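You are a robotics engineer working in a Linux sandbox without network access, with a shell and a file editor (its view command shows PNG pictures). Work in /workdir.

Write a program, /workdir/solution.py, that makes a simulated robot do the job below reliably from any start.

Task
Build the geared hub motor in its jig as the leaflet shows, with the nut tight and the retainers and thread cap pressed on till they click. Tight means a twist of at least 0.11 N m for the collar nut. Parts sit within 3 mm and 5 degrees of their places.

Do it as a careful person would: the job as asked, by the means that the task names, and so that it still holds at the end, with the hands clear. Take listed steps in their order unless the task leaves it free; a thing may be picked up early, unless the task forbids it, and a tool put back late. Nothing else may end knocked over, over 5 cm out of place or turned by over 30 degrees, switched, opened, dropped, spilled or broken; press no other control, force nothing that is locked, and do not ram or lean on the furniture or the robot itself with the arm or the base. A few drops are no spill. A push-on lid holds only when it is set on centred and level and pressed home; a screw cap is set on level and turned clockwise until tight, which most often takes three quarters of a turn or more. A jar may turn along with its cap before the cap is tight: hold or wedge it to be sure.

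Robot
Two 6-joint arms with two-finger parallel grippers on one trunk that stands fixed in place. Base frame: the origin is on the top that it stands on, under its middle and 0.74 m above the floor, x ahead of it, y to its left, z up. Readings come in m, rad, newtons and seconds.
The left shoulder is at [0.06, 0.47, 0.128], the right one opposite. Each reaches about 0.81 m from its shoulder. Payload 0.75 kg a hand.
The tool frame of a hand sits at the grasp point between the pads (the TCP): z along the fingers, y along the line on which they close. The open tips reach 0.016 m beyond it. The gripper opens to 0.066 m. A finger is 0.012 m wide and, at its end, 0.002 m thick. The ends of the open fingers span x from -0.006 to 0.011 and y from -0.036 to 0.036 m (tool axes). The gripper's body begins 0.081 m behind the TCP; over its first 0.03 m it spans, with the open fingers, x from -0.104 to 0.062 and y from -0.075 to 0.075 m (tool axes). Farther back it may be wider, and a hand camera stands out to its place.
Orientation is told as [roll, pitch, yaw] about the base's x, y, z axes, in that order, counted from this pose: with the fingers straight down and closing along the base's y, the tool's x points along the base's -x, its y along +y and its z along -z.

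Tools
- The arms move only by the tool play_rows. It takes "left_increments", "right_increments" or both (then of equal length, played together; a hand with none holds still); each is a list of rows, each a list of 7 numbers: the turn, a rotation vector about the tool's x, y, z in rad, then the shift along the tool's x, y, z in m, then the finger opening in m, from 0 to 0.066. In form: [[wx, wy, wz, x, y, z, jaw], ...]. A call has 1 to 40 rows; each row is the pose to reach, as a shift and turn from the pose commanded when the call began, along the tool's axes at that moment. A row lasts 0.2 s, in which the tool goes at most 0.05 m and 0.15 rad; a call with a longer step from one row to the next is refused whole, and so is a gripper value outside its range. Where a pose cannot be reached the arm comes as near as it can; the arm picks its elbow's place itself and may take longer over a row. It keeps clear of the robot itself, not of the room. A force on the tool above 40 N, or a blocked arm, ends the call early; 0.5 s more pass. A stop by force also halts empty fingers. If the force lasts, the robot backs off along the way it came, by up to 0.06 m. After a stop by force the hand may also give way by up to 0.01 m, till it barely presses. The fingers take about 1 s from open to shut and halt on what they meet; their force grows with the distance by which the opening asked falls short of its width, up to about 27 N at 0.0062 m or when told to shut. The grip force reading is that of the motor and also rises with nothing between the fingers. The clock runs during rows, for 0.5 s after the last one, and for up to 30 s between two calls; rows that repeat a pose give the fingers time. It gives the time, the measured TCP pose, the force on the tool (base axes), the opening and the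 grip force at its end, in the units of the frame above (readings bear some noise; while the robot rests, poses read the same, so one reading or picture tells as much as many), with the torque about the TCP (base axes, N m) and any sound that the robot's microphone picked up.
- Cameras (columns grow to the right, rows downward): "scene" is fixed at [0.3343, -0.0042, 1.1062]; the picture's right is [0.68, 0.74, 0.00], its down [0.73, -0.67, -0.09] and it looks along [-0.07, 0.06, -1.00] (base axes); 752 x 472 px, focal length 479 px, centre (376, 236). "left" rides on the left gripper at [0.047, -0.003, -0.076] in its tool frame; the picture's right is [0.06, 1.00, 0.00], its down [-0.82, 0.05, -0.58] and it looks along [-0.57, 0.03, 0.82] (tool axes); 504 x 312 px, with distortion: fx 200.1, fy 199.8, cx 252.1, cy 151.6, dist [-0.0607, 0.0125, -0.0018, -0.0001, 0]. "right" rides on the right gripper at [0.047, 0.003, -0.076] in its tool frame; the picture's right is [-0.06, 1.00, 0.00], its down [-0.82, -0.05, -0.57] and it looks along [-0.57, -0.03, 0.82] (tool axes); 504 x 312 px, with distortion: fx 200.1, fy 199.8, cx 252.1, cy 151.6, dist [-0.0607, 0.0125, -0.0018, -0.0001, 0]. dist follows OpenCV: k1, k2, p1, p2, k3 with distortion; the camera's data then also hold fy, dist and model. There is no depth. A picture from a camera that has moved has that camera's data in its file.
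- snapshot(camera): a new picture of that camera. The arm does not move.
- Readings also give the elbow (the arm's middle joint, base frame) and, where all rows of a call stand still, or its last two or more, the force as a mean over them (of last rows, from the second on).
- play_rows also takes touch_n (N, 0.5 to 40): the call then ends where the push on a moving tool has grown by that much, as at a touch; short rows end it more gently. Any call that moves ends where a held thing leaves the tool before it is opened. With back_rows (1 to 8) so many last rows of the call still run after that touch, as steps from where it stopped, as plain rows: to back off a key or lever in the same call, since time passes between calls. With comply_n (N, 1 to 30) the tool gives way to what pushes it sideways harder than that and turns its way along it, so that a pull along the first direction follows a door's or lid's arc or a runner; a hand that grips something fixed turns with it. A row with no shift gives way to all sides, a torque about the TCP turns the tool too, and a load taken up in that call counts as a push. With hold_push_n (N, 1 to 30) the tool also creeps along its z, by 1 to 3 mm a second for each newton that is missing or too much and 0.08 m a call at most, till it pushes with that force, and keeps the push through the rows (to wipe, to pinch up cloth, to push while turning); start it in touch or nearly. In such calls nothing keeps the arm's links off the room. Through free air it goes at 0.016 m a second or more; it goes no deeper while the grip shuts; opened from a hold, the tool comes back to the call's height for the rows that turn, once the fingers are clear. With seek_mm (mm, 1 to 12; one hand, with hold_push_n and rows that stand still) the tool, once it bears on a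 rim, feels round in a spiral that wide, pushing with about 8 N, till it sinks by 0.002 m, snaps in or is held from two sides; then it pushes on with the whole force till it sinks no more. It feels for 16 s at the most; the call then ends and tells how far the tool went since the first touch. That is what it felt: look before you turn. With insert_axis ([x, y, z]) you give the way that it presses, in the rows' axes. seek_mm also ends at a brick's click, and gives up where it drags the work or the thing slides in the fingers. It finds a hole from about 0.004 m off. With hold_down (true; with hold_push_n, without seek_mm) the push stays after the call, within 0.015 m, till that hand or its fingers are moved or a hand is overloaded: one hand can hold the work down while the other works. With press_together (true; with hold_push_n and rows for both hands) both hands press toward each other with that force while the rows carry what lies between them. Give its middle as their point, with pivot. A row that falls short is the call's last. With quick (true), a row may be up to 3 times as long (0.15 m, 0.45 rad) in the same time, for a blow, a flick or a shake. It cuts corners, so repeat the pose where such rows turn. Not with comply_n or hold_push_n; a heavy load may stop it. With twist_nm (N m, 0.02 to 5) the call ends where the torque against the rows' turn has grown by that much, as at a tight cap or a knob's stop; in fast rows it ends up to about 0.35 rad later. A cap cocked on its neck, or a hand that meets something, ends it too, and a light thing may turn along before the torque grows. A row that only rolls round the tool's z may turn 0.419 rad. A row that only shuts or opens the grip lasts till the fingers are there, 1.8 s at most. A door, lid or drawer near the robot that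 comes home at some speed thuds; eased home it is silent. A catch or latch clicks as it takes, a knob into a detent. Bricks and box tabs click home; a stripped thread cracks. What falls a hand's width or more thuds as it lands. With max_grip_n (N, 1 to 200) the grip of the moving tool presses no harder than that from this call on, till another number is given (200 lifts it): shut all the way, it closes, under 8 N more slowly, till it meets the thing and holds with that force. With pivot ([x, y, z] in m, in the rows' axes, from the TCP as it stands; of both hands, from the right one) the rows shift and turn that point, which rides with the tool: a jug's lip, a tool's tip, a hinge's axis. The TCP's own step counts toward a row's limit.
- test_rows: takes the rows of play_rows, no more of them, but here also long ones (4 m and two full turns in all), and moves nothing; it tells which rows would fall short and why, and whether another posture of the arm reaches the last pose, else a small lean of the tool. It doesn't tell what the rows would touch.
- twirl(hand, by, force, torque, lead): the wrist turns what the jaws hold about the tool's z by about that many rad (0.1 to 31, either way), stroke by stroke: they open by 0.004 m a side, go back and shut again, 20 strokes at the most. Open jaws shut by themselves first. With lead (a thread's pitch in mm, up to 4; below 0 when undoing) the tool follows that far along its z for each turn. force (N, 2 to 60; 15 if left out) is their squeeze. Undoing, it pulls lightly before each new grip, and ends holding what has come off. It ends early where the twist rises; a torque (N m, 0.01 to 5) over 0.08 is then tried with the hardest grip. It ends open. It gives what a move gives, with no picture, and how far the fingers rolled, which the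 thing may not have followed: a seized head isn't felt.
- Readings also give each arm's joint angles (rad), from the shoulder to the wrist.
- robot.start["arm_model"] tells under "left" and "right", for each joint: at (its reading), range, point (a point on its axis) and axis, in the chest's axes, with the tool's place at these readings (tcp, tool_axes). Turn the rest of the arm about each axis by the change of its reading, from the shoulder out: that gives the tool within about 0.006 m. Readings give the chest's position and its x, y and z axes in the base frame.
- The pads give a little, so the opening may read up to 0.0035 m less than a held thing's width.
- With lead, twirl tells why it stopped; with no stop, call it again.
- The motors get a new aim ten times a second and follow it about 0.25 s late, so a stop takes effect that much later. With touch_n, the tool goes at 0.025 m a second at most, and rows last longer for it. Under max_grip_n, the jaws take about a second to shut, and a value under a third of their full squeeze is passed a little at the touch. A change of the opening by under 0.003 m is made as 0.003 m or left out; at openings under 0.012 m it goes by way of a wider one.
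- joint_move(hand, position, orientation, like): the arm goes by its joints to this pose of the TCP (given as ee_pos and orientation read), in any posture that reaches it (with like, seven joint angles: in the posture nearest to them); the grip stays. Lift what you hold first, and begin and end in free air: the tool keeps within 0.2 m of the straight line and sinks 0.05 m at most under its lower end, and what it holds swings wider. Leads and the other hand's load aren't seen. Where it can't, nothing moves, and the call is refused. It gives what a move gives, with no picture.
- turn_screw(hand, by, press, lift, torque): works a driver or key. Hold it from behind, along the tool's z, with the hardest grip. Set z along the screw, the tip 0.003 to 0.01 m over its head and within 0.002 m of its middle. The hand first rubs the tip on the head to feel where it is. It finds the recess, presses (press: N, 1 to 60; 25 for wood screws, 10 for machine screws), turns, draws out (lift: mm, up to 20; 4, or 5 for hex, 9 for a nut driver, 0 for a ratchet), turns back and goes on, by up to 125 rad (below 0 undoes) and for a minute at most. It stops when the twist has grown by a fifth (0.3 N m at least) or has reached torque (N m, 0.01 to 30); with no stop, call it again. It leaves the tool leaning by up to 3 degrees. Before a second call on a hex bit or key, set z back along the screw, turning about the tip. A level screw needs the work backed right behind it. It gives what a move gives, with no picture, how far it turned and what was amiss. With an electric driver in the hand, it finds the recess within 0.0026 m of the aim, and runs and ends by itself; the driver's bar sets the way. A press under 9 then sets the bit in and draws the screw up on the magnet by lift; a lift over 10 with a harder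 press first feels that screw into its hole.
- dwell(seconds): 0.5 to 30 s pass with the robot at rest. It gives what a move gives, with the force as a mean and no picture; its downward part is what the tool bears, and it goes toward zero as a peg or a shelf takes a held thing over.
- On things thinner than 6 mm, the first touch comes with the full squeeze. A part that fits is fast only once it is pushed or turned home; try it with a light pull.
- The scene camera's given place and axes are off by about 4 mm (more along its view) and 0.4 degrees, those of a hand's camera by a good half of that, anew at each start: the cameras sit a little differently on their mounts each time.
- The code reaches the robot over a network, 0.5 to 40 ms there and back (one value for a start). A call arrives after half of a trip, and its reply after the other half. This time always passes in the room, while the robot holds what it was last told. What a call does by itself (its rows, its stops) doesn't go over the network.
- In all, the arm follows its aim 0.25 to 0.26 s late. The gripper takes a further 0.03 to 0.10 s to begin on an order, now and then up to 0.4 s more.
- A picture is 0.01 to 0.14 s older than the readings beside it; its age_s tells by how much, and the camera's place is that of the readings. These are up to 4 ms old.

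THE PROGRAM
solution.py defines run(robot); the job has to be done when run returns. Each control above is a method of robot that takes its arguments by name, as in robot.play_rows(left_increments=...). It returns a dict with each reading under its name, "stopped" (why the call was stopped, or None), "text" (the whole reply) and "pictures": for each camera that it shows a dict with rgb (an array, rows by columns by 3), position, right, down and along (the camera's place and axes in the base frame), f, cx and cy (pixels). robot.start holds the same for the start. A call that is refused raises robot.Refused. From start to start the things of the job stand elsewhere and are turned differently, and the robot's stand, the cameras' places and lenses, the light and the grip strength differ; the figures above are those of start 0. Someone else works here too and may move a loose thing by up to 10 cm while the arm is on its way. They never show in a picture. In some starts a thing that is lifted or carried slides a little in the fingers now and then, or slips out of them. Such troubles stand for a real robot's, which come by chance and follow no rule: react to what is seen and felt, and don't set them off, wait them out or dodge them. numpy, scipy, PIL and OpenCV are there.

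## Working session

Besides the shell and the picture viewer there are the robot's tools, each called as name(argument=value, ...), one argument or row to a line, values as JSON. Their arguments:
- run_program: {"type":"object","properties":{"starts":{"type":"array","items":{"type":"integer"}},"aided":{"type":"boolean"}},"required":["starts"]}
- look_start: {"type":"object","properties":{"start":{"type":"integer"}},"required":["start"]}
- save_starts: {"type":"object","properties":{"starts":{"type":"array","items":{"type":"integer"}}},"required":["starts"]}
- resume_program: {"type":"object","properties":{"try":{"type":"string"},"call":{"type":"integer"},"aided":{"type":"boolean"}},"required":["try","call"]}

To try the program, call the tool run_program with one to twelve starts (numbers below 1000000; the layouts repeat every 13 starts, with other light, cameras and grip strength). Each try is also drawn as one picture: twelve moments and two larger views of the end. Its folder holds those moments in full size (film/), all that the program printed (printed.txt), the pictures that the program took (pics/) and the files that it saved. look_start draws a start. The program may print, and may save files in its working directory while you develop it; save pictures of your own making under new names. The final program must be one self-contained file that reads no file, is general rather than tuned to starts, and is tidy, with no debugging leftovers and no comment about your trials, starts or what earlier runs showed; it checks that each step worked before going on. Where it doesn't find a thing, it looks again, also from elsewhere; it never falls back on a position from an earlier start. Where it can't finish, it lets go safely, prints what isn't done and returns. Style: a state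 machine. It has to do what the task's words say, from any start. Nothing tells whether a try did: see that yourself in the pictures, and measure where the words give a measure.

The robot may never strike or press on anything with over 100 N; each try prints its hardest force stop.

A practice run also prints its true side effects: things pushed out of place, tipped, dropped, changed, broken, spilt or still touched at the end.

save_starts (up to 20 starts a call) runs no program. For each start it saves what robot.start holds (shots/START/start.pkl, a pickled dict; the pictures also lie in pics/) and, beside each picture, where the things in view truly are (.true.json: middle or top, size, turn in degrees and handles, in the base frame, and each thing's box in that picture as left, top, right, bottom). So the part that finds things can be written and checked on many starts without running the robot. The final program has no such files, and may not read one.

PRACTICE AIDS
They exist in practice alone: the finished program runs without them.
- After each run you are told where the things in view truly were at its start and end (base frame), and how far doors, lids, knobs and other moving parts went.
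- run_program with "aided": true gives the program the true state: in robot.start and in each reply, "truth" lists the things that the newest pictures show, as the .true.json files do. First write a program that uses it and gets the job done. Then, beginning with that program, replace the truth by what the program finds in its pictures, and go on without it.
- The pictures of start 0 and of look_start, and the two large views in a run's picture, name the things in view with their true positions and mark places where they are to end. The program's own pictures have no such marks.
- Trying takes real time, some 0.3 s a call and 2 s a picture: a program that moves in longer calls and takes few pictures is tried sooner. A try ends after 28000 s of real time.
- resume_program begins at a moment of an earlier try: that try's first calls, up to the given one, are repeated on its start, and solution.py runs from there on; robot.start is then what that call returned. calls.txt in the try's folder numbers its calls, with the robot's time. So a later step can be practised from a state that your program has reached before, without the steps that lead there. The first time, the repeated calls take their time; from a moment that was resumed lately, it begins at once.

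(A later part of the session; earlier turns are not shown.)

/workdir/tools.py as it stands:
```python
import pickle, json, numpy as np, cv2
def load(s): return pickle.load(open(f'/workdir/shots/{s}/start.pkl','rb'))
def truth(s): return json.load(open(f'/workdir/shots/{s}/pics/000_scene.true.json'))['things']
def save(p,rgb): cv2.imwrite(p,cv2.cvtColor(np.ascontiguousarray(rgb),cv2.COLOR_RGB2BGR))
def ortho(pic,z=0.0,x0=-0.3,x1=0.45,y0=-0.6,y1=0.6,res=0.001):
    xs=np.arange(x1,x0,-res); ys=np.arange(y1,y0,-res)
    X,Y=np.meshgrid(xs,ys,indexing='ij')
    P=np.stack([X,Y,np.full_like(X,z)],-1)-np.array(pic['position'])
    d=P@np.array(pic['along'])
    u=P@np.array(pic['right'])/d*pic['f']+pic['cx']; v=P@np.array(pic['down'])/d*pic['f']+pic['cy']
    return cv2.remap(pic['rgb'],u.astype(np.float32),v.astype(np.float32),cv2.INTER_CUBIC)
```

View /workdir/v/s10.png

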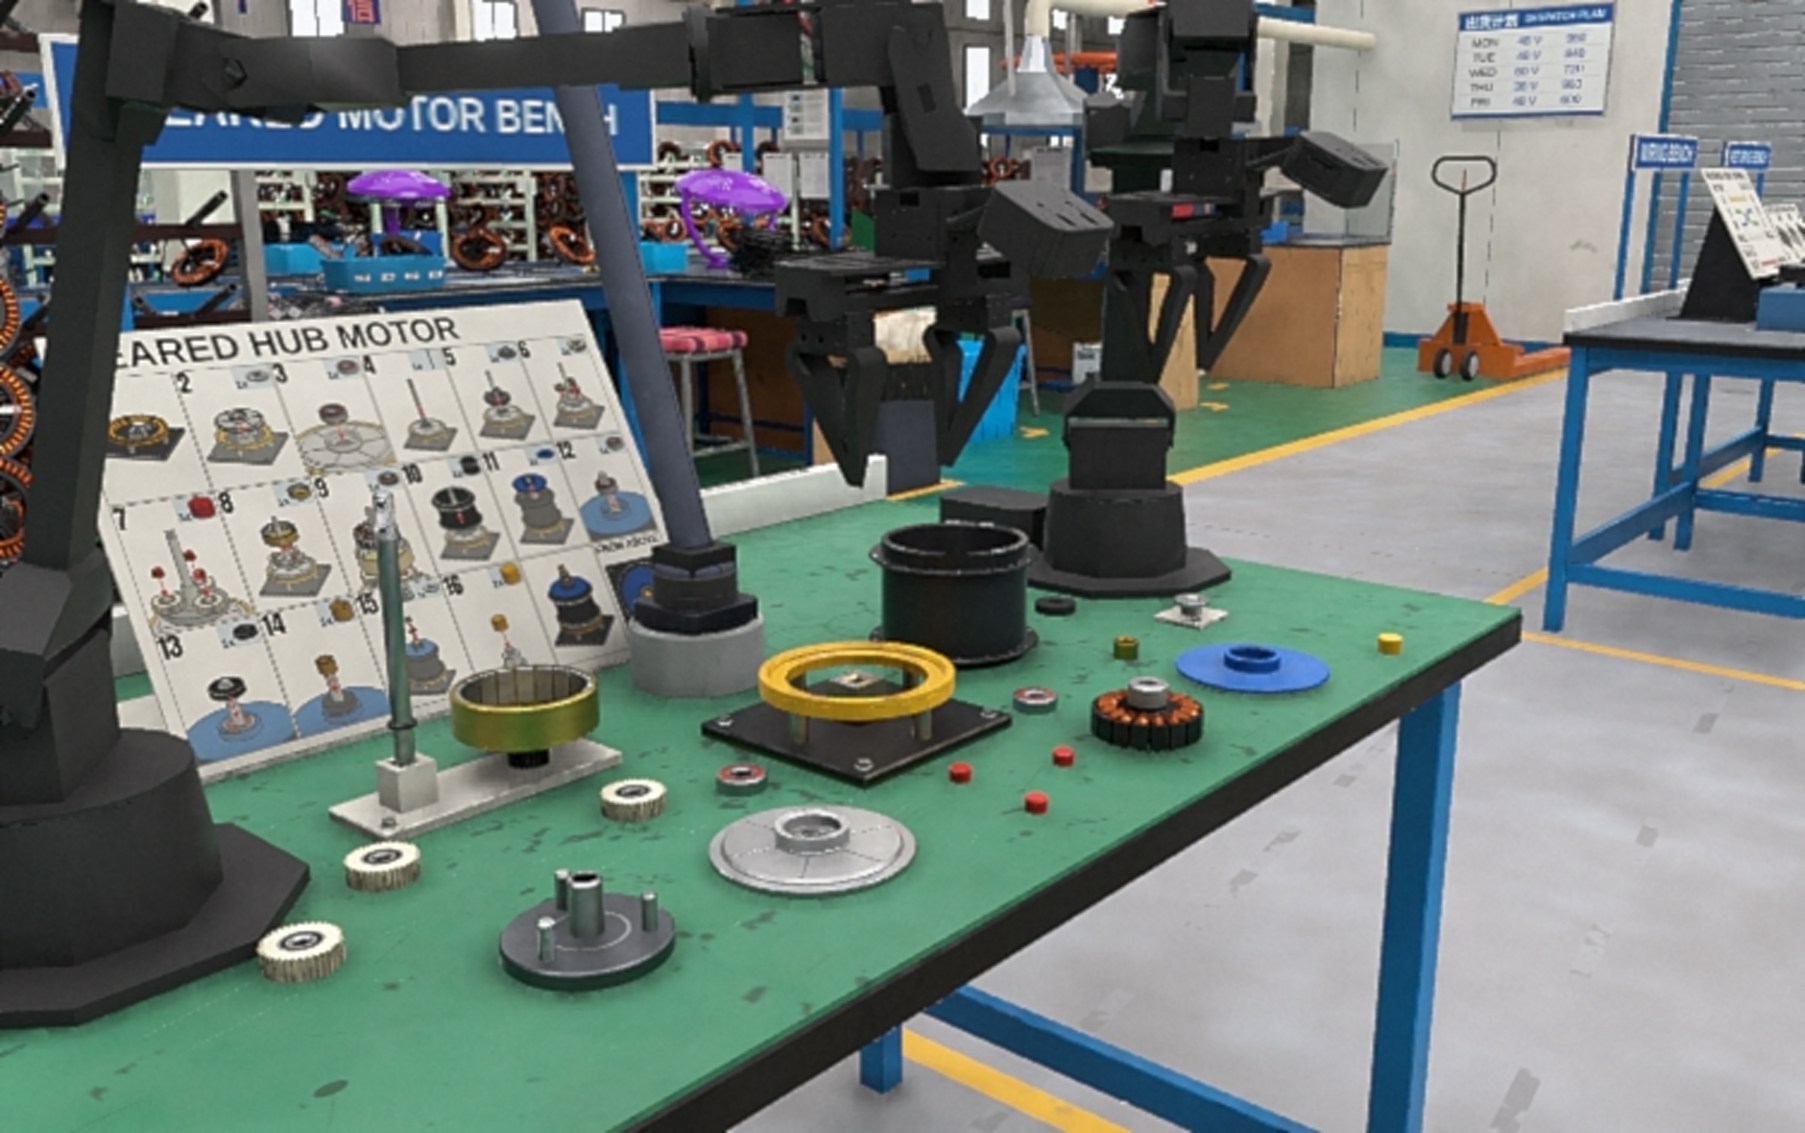

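```bash
cd /workdir; cat > lib0.py <<'E'
import numpy as np, cv2, pickle, time
from scipy.spatial.transform import Rotation as Rot
R0=np.diag([-1.,1,-1])
def rpy(r,p,y): return Rot.from_euler('xyz',[r,p,y]).as_matrix()@R0
def to_rpy(R): return Rot.from_matrix(R@R0).as_euler('xyz')
D=np.pi/180
class B:
    def __init__(s,robot):
        s.r=robot; s.last=robot.start; s.jaw={'left':.066,'right':.066}; s.log=[]
    def pose(s,h): return np.array(s.last[h+'_ee_pos']), rpy(*s.last[h+'_orientation'])
    def call(s,name,**k):
        o=getattr(s.r,name)(**k)
        if 'left_ee_pos' in o: s.last=o
        return o
    def go(s,h,p,R,jaw=None,v=.03,w=.12,**k):
        p0,Q=s.pose(h)
        if jaw is not None: s.jaw[h]=jaw
        d=Q.T@(np.array(p)-p0); rv=Rot.from_matrix(Q.T@R).as_rotvec()
        n=int(max(1,np.ceil(np.linalg.norm(d)/v),np.ceil(np.linalg.norm(rv)/w)))
        n=min(n,40)
        rows=[[*(rv*i/n),*(d*i/n),s.jaw[h]] for i in range(1,n+1)]
        rows=[[float(x) for x in r] for r in rows]
        o=s.call('play_rows',**{h+'_increments':rows},**k)
        p1,Q1=s.pose(h)
        print(h,'go',np.round(p,4),'err',np.round((p1-p)*1000,1),np.round(Rot.from_matrix(Q1@R.T).as_rotvec()/D,1),o['stopped'],o[h+'_ft_force'],o[h+'_joint angles'],list(o.get('pictures',{})))
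        return o
    def snap(s,c):
        o=s.call('snapshot',camera=c); s.log.append(o); return o['pictures'][c]
E
cat lib0.py > solution.py; cat >> solution.py <<'E'
def run(robot):
    b=B(robot)
    o=b.go('left',[.2,.2,.25],rpy(0,0,90*D)); print(o['text']); print(o.keys())
    b.go('left',[.03,.17,.25],rpy(0,-20*D,179*D))
    o=b.call('snapshot',camera='left'); print(o['text']); print(o.keys())
    for p in ([-.06,.17,.19],[-.06,.10,.19],[-.06,.17,.13],[-.06,.10,.13]):
        b.go('left',p,rpy(0,-20*D,179*D)); b.snap('left')
    b.go('left',[.03,.2,.25],rpy(0,-20*D,179*D))
    b.go('left',[.2,.3,.25],rpy(0,0,90*D))
    b.go('right',[.25,-.15,.3],rpy(0,0,-90*D))
    b.go('right',[.03,-.13,.28],rpy(0,-20*D,-179*D)); b.snap('right')
    for p in ([-.06,-.17,.22],[-.06,-.10,.19],[-.06,-.15,.14],[-.06,-.10,.13]):
        b.go('right',p,rpy(0,-20*D,-179*D)); b.snap('right')
    b.snap('scene')
E
```

```text
(no output)
```

run_program(
  starts=[0],
  aided=true,
)

```text
start 0: the program ran to its end; ended at 18 s after 25 calls; force stops 0; side effects: none; picture: runs/003_start0/film.png
truly, at the start (base frame, m): drive cover middle [0.31, -0.119, 0.009], turned 90.0 degrees; sealed bearing middle [0.157, -0.111, 0.005], turned 121.0 degrees; long axle middle [0.065, -0.235, 0.101], turned 90.0 degrees; planet carrier middle [0.295, -0.278, 0.019], turned 61.0 degrees; planet gear middle [0.158, -0.186, 0.006], turned 77.0 degrees; planet gear middle [0.198, -0.254, 0.006], turned 71.0 degrees; planet gear middle [0.101, -0.345, 0.006], turned 58.0 degrees; rotor bell middle [0.065, -0.15, 0.034], turned 90.0 degrees; small stator middle [0.3, 0.19, 0.019], turned 85.0 degrees; hub shell middle [0.013, 0.153, 0.046], turned 70.0 degrees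; top cover middle [0.309, 0.307, 0.008], turned 93.0 degrees; sealed bearing middle [0.178, 0.17, 0.005], turned 122.0 degrees; dust seal middle [0.206, 0.344, 0.005], turned 107.0 degrees; brass spacer middle [0.208, 0.233, 0.007], turned 60.0 degrees; thick washer middle [0.2, 0.425, 0.016], turned 90.0 degrees; gear retainer middle [0.272, 0.124, 0.005], turned 80.0 degrees
truly, at the end (base frame, m): drive cover middle [0.31, -0.119, 0.009], turned 90.0 degrees; sealed bearing middle [0.157, -0.111, 0.005], turned 121.0 degrees; long axle middle [0.065, -0.235, 0.101], turned 90.0 degrees; planet carrier middle [0.295, -0.278, 0.019], turned 61.0 degrees; planet gear middle [0.158, -0.186, 0.006], turned 77.0 degrees; planet gear middle [0.198, -0.254, 0.006], turned 71.0 degrees; planet gear middle [0.101, -0.345, 0.006], turned 58.0 degrees; rotor bell middle [0.065, -0.15, 0.034], turned 90.0 degrees; small stator middle [0.3, 0.19, 0.019], turned 85.0 degrees; hub shell middle [0.013, 0.153, 0.046], turned 70.0 degrees; top cover middle [0.309, 0.307, 0.008], turned 93.0 degrees; sealed bearing middle [0.178, 0.17, 0.005], turned 122.0 degrees; dust seal middle [0.206, 0.344, 0.005], turned 107.0 degrees; brass spacer middle [0.208, 0.233, 0.007], turned 60.0 degrees; thick washer middle [0.2, 0.425, 0.016], turned 90.0 degrees; gear retainer middle [0.272, 0.124, 0.005], turned 80.0 degrees
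l's z of: [5.585, -0.349]
chest position: [0.0001, -0.0, 0.128]
chest axes: [[1.0, 0.0, 0.0], [0.0, 1.0, 0.0], [0.0, 0.0, 1.0]]
dict_keys(['stopped', 'text', 'time_s', 'left_ee_pos', 'left_orientation', 'left_ft_force', 'left_wrist_torque', 'left_gripper_width', 'left_grasp_force', 'left_joint angles', 'left_elbow', 'right_ee_pos', 'right_orientation', 'right_ft_force', 'right_wrist_torque', 'right_gripper_width', 'right_grasp_force', 'right_joint angles', 'right_elbow', "left joints allow a turn about the tool's z of", 'chest position', 'chest axes', 'truth', 'pictures'])
left go [0.03 0.17 0.25] err [137.2  27.4  -0.4] [-12.4 -12.6 -70.5] None [-1.0, 2.7, -1.3] [1.173, -0.175, 0.0, 1.696, 0.033, 1.686, 3.053] []
taken
dict_keys(['stopped', 'text', 'taken', 'truth', 'pictures'])
left go [-0.06  0.17  0.19] err [226.9  27.2  59.6] [-12.4 -12.5 -70.1] None [-0.8, 1.5, -1.5] [1.173, -0.175, 0.0, 1.696, 0.037, 1.686, 3.06] []
left go [-0.06  0.1   0.19] err [226.8  97.2  59.6] [-12.4 -12.5 -70.1] None [-0.6, 2.4, -0.2] [1.173, -0.175, 0.0, 1.696, 0.037, 1.686, 3.06] []
left go [-0.06  0.17  0.13] err [226.4  26.6 119.5] [-12.9 -12.3 -69.9] None [-0.7, 0.4, 0.4] [1.169, -0.175, 0.0, 1.696, 0.045, 1.686, 3.06] []
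left go [-0.06  0.1   0.13] err [226.4  96.6 119.5] [-12.9 -12.3 -69.8] None [1.1, -0.2, 0.3] [1.169, -0.175, 0.0, 1.696, 0.045, 1.686, 3.06] []
left go [0.03 0.2  0.25] err [136.4  -3.4  -0.5] [-13.  -12.2 -69.5] None [0.3, -0.1, 0.8] [1.166, -0.175, 0.0, 1.696, 0.049, 1.686, 3.061] []
left go [0.2  0.3  0.25] err [ 0.6 -1.7 -2.2] [0.3 1.  0.2] None [1.2, -1.8, 2.4] [0.874, -0.442, 0.0, 1.937, 0.01, 1.66, 2.45] []
right go [ 0.25 -0.15  0.3 ] err [ 1.7  2.4 -3.6] [ 0.2 -0.1  0.1] None [2.4, 2.8, 0.1] [1.035, 0.08, 0.0, 1.241, 0.0, 1.815, 2.602] []
right go [ 0.03 -0.13  0.28] err [173.4 -13.8  14.3] [ 11.9 -12.7  68.9] None [2.1, 4.6, 2.1] [1.14, 0.063, 0.0, 1.272, 0.031, 1.874, 3.053] []
right go [-0.06 -0.17  0.22] err [261.1  24.9  73.5] [ 12.2 -12.2  68.6] None [2.0, 5.2, 2.5] [1.14, 0.058, 0.0, 1.283, 0.042, 1.874, 3.06] []
right go [-0.06 -0.1   0.19] err [261.1 -45.2 103.6] [ 12.2 -12.2  68.6] None [1.2, 4.3, 1.5] [1.14, 0.058, 0.0, 1.283, 0.042, 1.874, 3.06] []
right go [-0.06 -0.15  0.14] err [260.8   3.4 153. ] [ 12.1 -12.1  68.6] None [1.4, 4.7, 2.5] [1.138, 0.054, 0.0, 1.29, 0.042, 1.873, 3.06] []
right go [-0.06 -0.1   0.13] err [260.7 -46.4 162.2] [ 12.1 -12.   68.5] None [1.8, 2.6, 0.2] [1.138, 0.052, 0.0, 1.293, 0.042, 1.869, 3.06] []
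```

```bash
cd /workdir; head -c 3000 runs/003_start0/printed.txt; ls -R runs/003_start0 | head -40; head runs/003_start0/calls.txt | cut -c1-300
cat lib0.py > solution.py; cat >> solution.py <<'E'
def run(robot):
    b=B(robot)
    o=b.go('left',[.2,.2,.25],rpy(0,0,-90*D))
    b.go('left',[.03,.17,.25],rpy(0,-20*D,-179*D))
    for p in ([-.06,.17,.19],[-.06,.12,.19],[-.06,.17,.13],[-.06,.12,.13]):
        b.go('left',p,rpy(0,-20*D,-179*D)); b.snap('left')
    b.go('left',[.03,.2,.25],rpy(0,-20*D,-179*D))
    b.go('left',[.2,.3,.25],rpy(0,0,-90*D))
    b.go('right',[.25,-.15,.3],rpy(0,0,90*D))
    b.go('right',[.03,-.13,.28],rpy(0,-20*D,179*D)); b.snap('right')
    for p in ([-.06,-.17,.22],[-.06,-.12,.19],[-.06,-.15,.14],[-.06,-.12,.13]):
        b.go('right',p,rpy(0,-20*D,179*D)); b.snap('right')
    b.snap('scene')
E
```

```text
left go [0.2  0.2  0.25] err [ 2.4 -0.3 -1.6] [ 0.2 -0.2 -0.2] None [2.1, -3.1, 1.5] [1.089, -0.176, 0.0, 1.7, -0.005, 1.62, 2.655] []
time_s: 3.4
left_ee_pos: [0.2024, 0.1997, 0.2484]
left_orientation: [-0.003, -0.004, 1.568]
left_ft_force: [2.1, -3.1, 1.5]
left_wrist_torque: [-0.03, -0.05, 0.0]
left_gripper_width: 0.0661
left_grasp_force: 0.1
left_joint angles: [1.089, -0.176, 0.0, 1.7, -0.005, 1.62, 2.655]
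left_elbow: [0.063, 0.4649, 0.4341]
right_ee_pos: [0.3387, -0.0964, 0.2249]
right_orientation: [-0.018, 0.014, 0.005]
right_ft_force: [-2.6, -3.9, -2.2]
right_wrist_torque: [0.1, -0.05, 0.02]
right_gripper_width: 0.0661
right_grasp_force: 0.1
right_joint angles: [0.929, 0.408, 0.0, 1.012, 0.002, 1.744, 0.923]
right_elbow: [0.1639, -0.331, 0.3801]
left joints allow a turn about the tool's z of: [5.585, -0.349]
chest position: [0.0001, -0.0, 0.128]
chest axes: [[1.0, 0.0, 0.0], [0.0, 1.0, 0.0], [0.0, 0.0, 1.0]]
dict_keys(['stopped', 'text', 'time_s', 'left_ee_pos', 'left_orientation', 'left_ft_force', 'left_wrist_torque', 'left_gripper_width', 'left_grasp_force', 'left_joint angles', 'left_elbow', 'right_ee_pos', 'right_orientation', 'right_ft_force', 'right_wrist_torque', 'right_gripper_width', 'right_grasp_force', 'right_joint angles', 'right_elbow', "left joints allow a turn about the tool's z of", 'chest position', 'chest axes', 'truth', 'pictures'])
left go [0.03 0.17 0.25] err [137.2  27.4  -0.4] [-12.4 -12.6 -70.5] None [-1.0, 2.7, -1.3] [1.173, -0.175, 0.0, 1.696, 0.033, 1.686, 3.053] []
taken
dict_keys(['stopped', 'text', 'taken', 'truth', 'pictures'])
left go [-0.06  0.17  0.19] err [226.9  27.2  59.6] [-12.4 -12.5 -70.1] None [-0.8, 1.5, -1.5] [1.173, -0.175, 0.0, 1.696, 0.037, 1.686, 3.06] []
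left go [-0.06  0.1   0.19] err [226.8  97.2  59.6] [-12.4 -12.5 -70.1] None [-0.6, 2.4, -0.2] [1.173, -0.175, 0.0, 1.696, 0.037, 1.686, 3.06] []
left go [-0.06  0.17  0.13] err [226.4  26.6 119.5] [-12.9 -12.3 -69.9] None [-0.7, 0.4, 0.4] [1.169, -0.175, 0.0, 1.696, 0.045, 1.686, 3.06] []
left go [-0.06  0.1   0.13] err [226.4  96.6 119.5] [-12.9 -12.3 -69.8] None [1.1, -0.2, 0.3] [1.169, -0.175, 0.0, 1.696, 0.045, 1.686, 3.06] []
left go [0.03 0.2  0.25] err [136.4  -3.4  -0.5] [-13.  -12.2 -69.5] None [0.3, -0.1, 0.8] [1.166, -0.175, 0.0, 1.696, 0.049, 1.686, 3.061] []
left go [0.2  0.3  0.25] err [ 0.6 -1.7 -2.2] [0.3 1.  0.2] None [1.2, -1.8, 2.4] [0.874, -0.442, 0.0, 1.937, 0.01, 1.66, 2.45] []
right go [ 0.25 -0.15  0.3 ] err [ 1.7  2.4 -3.6] [ 0.2 -0.1  0.1] None [2.4, 2.8, 0.1] [1.035, 0.08, 0.0, 1.241, 0.0, 1.815, 2.602] []
right go [ 0.03 -0.13  0.28] err [173.4 -13.8  14.3] [ 11.9 -12.7  68.9] None [2.1, 4.6, 2.1] [1.14, 0.063, 0.0, 1.272, 0.031, 1.874, 3.053] []
right go [-0.06 -0.17  0.22] err [261.1  24.9  73.5] [ 12.2 -12.2  68.6] None [2.0, 5.2, 2.5] [1.14, 0.058, 0.0, 1.283, 0.042, 1.874, 3.06] []
right go [-0.06 -0.1   0.19] err [261.1 -45.2 103.6] [ 12.2 -12.2  68.6] None [1.2, 4.3, 1.5] [1.14, 0.058, 0.0, 1.283, 0.042, 1.8runs/003_start0:
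calls.txt
film
film.png
pics
printed.txt
solution.py

runs/003_start0/film:
00_0s.png
01_0s.png
02_5s.png
03_5s.png
04_5s.png
05_13s.png
06_13s.png
07_18s.png
08_18s.png
09_18s.png
10_18s.png
11_18s.png

runs/003_start0/pics:
000_left.json
000_left.png
000_right.json
000_right.png
000_scene.json
000_scene.png
003_left.json
003_left.png
006_left.json
006_left.png
008_left.json
008_left.png
010_left.json
010_left.png
012_left.json
012_left.png
018_right.json
1 3.4 s play_rows
2 4.7 s play_rows
3 4.7 s snapshot
4 5.4 s play_rows
5 5.4 s snapshot
6 6.2 s play_rows
7 6.2 s snapshot
8 6.9 s play_rows
9 6.9 s snapshot
10 7.7 s play_rows
```

run_program(
  starts=[0],
)

```text
start 0: the program ran to its end; ended at 27 s after 24 calls; force stops 0; side effects: none; picture: runs/004_start0/film.png
truly, at the start (base frame, m): drive cover middle [0.31, -0.119, 0.009], turned 90.0 degrees; sealed bearing middle [0.157, -0.111, 0.005], turned 121.0 degrees; long axle middle [0.065, -0.235, 0.101], turned 90.0 degrees; planet carrier middle [0.295, -0.278, 0.019], turned 61.0 degrees; planet gear middle [0.158, -0.186, 0.006], turned 77.0 degrees; planet gear middle [0.198, -0.254, 0.006], turned 71.0 degrees; planet gear middle [0.101, -0.345, 0.006], turned 58.0 degrees; rotor bell middle [0.065, -0.15, 0.034], turned 90.0 degrees; small stator middle [0.3, 0.19, 0.019], turned 85.0 degrees; hub shell middle [0.013, 0.153, 0.046], turned 70.0 degrees; top cover middle [0.309, 0.307, 0.008], turned 93.0 degrees; sealed bearing middle [0.178, 0.17, 0.005], turned 122.0 degrees; dust seal middle [0.206, 0.344, 0.005], turned 107.0 degrees; brass spacer middle [0.208, 0.233, 0.007], turned 60.0 degrees; thick washer middle [0.2, 0.425, 0.016], turned 90.0 degrees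; gear retainer middle [0.272, 0.124, 0.005], turned 80.0 degrees
truly, at the end (base frame, m): drive cover middle [0.31, -0.119, 0.009], turned 90.0 degrees; sealed bearing middle [0.157, -0.111, 0.005], turned 121.0 degrees; long axle middle [0.065, -0.235, 0.101], turned 90.0 degrees; planet carrier middle [0.295, -0.278, 0.019], turned 61.0 degrees; planet gear middle [0.158, -0.186, 0.006], turned 77.0 degrees; planet gear middle [0.198, -0.254, 0.006], turned 71.0 degrees; planet gear middle [0.101, -0.345, 0.006], turned 58.0 degrees; rotor bell middle [0.065, -0.15, 0.034], turned 90.0 degrees; small stator middle [0.3, 0.19, 0.019], turned 85.0 degrees; hub shell middle [0.013, 0.153, 0.046], turned 70.0 degrees; top cover middle [0.309, 0.307, 0.008], turned 93.0 degrees; sealed bearing middle [0.178, 0.17, 0.005], turned 122.0 degrees; dust seal middle [0.206, 0.344, 0.005], turned 107.0 degrees; brass spacer middle [0.208, 0.233, 0.007], turned 60.0 degrees; gear retainer middle [0.272, 0.124, 0.005], turned 80.0 degrees; gear retainer middle [0.232, 0.178, 0.005], turned 99.0 degrees
left go [0.2  0.2  0.25] err [ 2.5 -0.6 -2. ] [ 0.3 -0.3  0.2] None [2.1, -3.2, 1.4] [1.091, -0.175, 0.0, 1.698, -0.007, 1.62, -0.476] []
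left go [0.03 0.17 0.25] err [-2.   3.9  0.8] [-0.2 -0.7  0.5] None [-0.4, 3.1, -1.6] [1.456, -0.209, 0.0, 1.763, 0.335, 1.614, -1.651] []
left go [-0.06  0.17  0.19] err [ 0.5 -1.4  5.1] [-0.6 -0.1 -1.1] None [1.1, -0.1, 1.8] [1.742, -0.169, 0.0, 1.911, 0.349, 1.344, -1.473] []
left go [-0.06  0.12  0.19] err [-0.9  3.1 -5.4] [ 0.5 -0.2  0.2] None [0.7, 2.8, -1.4] [1.723, -0.009, 0.0, 1.768, 0.351, 1.344, -1.47] []
left go [-0.06  0.17  0.13] err [ 0.4 -4.5 -1.5] [ 0.9 -0.3  0.4] None [-0.9, -3.3, 0.1] [1.74, -0.086, 0.0, 2.053, 0.374, 1.15, -1.525] []
left go [-0.06  0.12  0.13] err [-1.4  5.4  1.1] [-0.9  0.4 -0.5] None [-0.2, 3.0, -1.7] [1.721, 0.019, 0.0, 1.922, 0.382, 1.155, -1.562] []
left go [0.03 0.2  0.25] err [-0.1 -2.2 -3.6] [0.8 0.7 0.6] None [0.0, -1.4, -1.5] [1.424, -0.276, 0.0, 1.845, 0.356, 1.627, -1.679] []
left go [0.2  0.3  0.25] err [-1.4 -1.3  2. ] [-1.1  0.1 -0.8] None [-0.3, 1.1, -1.4] [0.878, -0.464, 0.0, 1.939, 0.014, 1.655, -0.705] []
right go [ 0.25 -0.15  0.3 ] err [ 2.2  3.9 -4. ] [ 0.3 -0.4 -0.2] None [3.5, 3.7, 1.6] [1.037, 0.084, 0.0, 1.239, -0.005, 1.812, -0.532] []
right go [ 0.03 -0.13  0.28] err [-1.  -6.5  7.2] [ 0.5 -0.9 -0.2] None [-0.7, -1.9, -0.1] [1.468, -0.08, 0.0, 1.503, 0.337, 1.728, -1.602] []
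right go [-0.06 -0.17  0.22] err [-1.   1.4 -4.4] [-0.7 -0.3  0.9] None [-0.8, 3.6, 0.5] [1.745, -0.164, 0.0, 1.836, 0.344, 1.428, -1.433] []
right go [-0.06 -0.12  0.19] err [ 0.6 -6.6 -0.1] [-0.5  0.2 -0.2] None [0.1, -3.0, -2.0] [1.717, -0.028, 0.0, 1.773, 0.356, 1.356, -1.471] []
right go [-0.06 -0.15  0.14] err [-0.5  7.  -1.1] [ 0.   0.1 -0.4] None [-0.8, 4.3, -0.2] [1.73, -0.037, 0.0, 1.96, 0.372, 1.18, -1.525] []
right go [-0.06 -0.12  0.13] err [-1.5 -5.   2.1] [ 0.6 -0.   0.4] None [0.5, -3.3, -0.7] [1.724, 0.023, 0.0, 1.913, 0.374, 1.164, -1.55] []
```

```bash
cd /workdir; cat >> tools.py <<'E'
import glob,sys
def sheet(files,out,cols=2,fx=2,crop=None,label=True):
    ims=[]
    for f in files:
        im=cv2.imread(f) if isinstance(f,str) else f
        if crop: im=im[crop[1]:crop[3],crop[0]:crop[2]]
        im=cv2.resize(im,None,fx=fx,fy=fx,interpolation=cv2.INTER_CUBIC if fx>=1 else cv2.INTER_AREA)
        if label and isinstance(f,str): cv2.putText(im,f.split('/')[-1][:-4],(4,16),0,.5,(0,255,255),1)
        ims.append(im)
    H=max(i.shape[0] for i in ims); W=max(i.shape[1] for i in ims)
    ims=[cv2.copyMakeBorder(i,0,H-i.shape[0],0,W-i.shape[1],0) for i in ims]
    while len(ims)%cols: ims.append(np.zeros_like(ims[0]))
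    cv2.imwrite(out,np.vstack([np.hstack(ims[i:i+cols]) for i in range(0,len(ims),cols)]))
E
python3 -c "
from tools import *
f=sorted(glob.glob('runs/004_start0/pics/*.png'))[3:-1]; print(f)
sheet(f,'v/a.png',3,1.3)"
```

```text
['runs/004_start0/pics/005_left.png', 'runs/004_start0/pics/007_left.png', 'runs/004_start0/pics/009_left.png', 'runs/004_start0/pics/011_left.png', 'runs/004_start0/pics/018_right.png', 'runs/004_start0/pics/020_right.png', 'runs/004_start0/pics/023_right.png', 'runs/004_start0/pics/025_right.png', 'runs/004_start0/pics/027_right.png']
```

View /workdir/v/a.png

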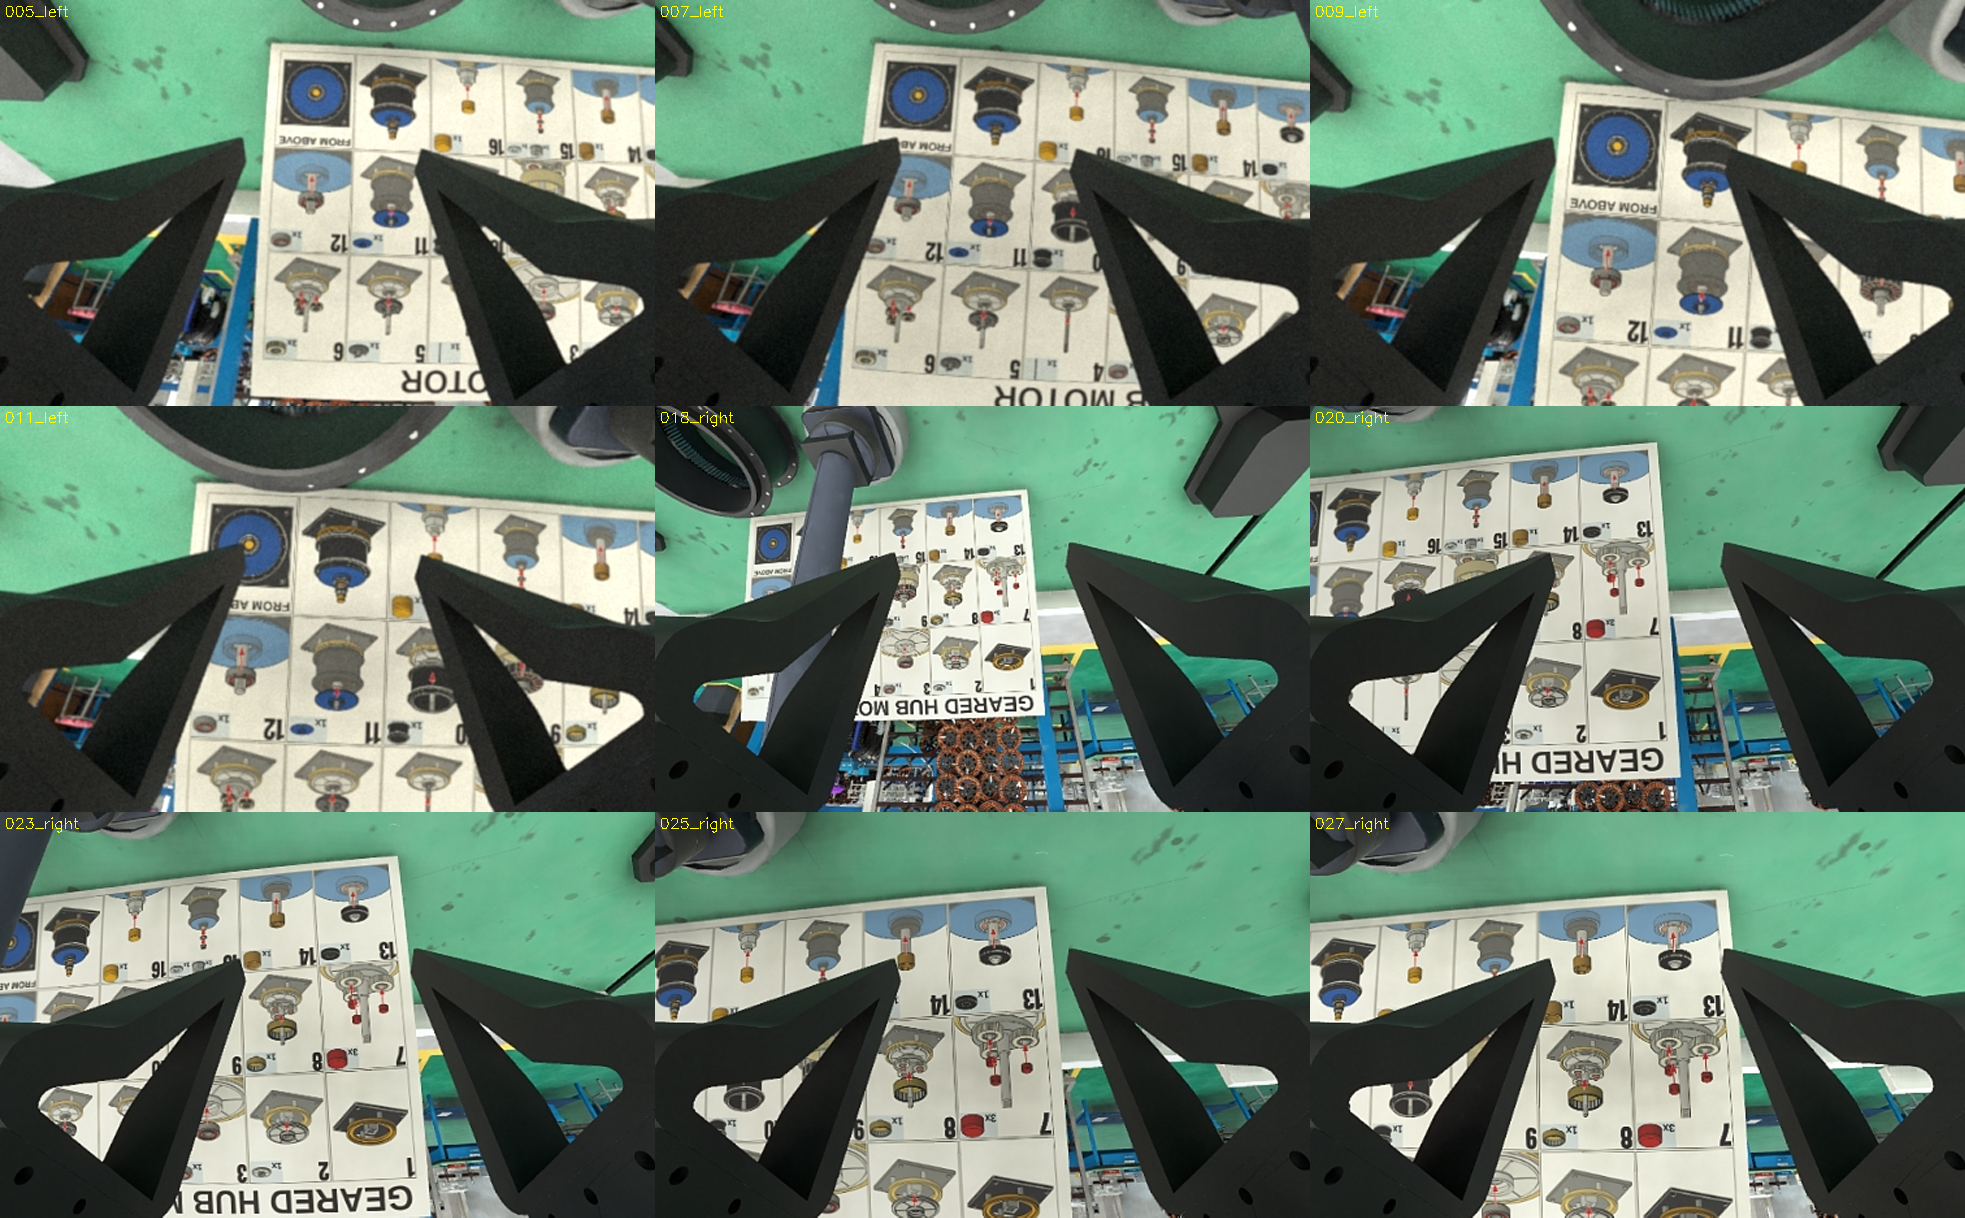

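```bash
cd /workdir; python3 -c "
from tools import *
P='runs/004_start0/pics/'
a=cv2.imread(P+'027_right.png')[50:312,0:340][::-1,::-1]
b=cv2.imread(P+'011_left.png')[50:312,120:504][::-1,::-1]
c=cv2.imread(P+'023_right.png')[50:312,0:340][::-1,::-1]
d=cv2.imread(P+'007_left.png')[50:312,120:504][::-1,::-1]
sheet([a,b,c,d],'v/a.png',2,2.6)"
```

```text
(no output)
```

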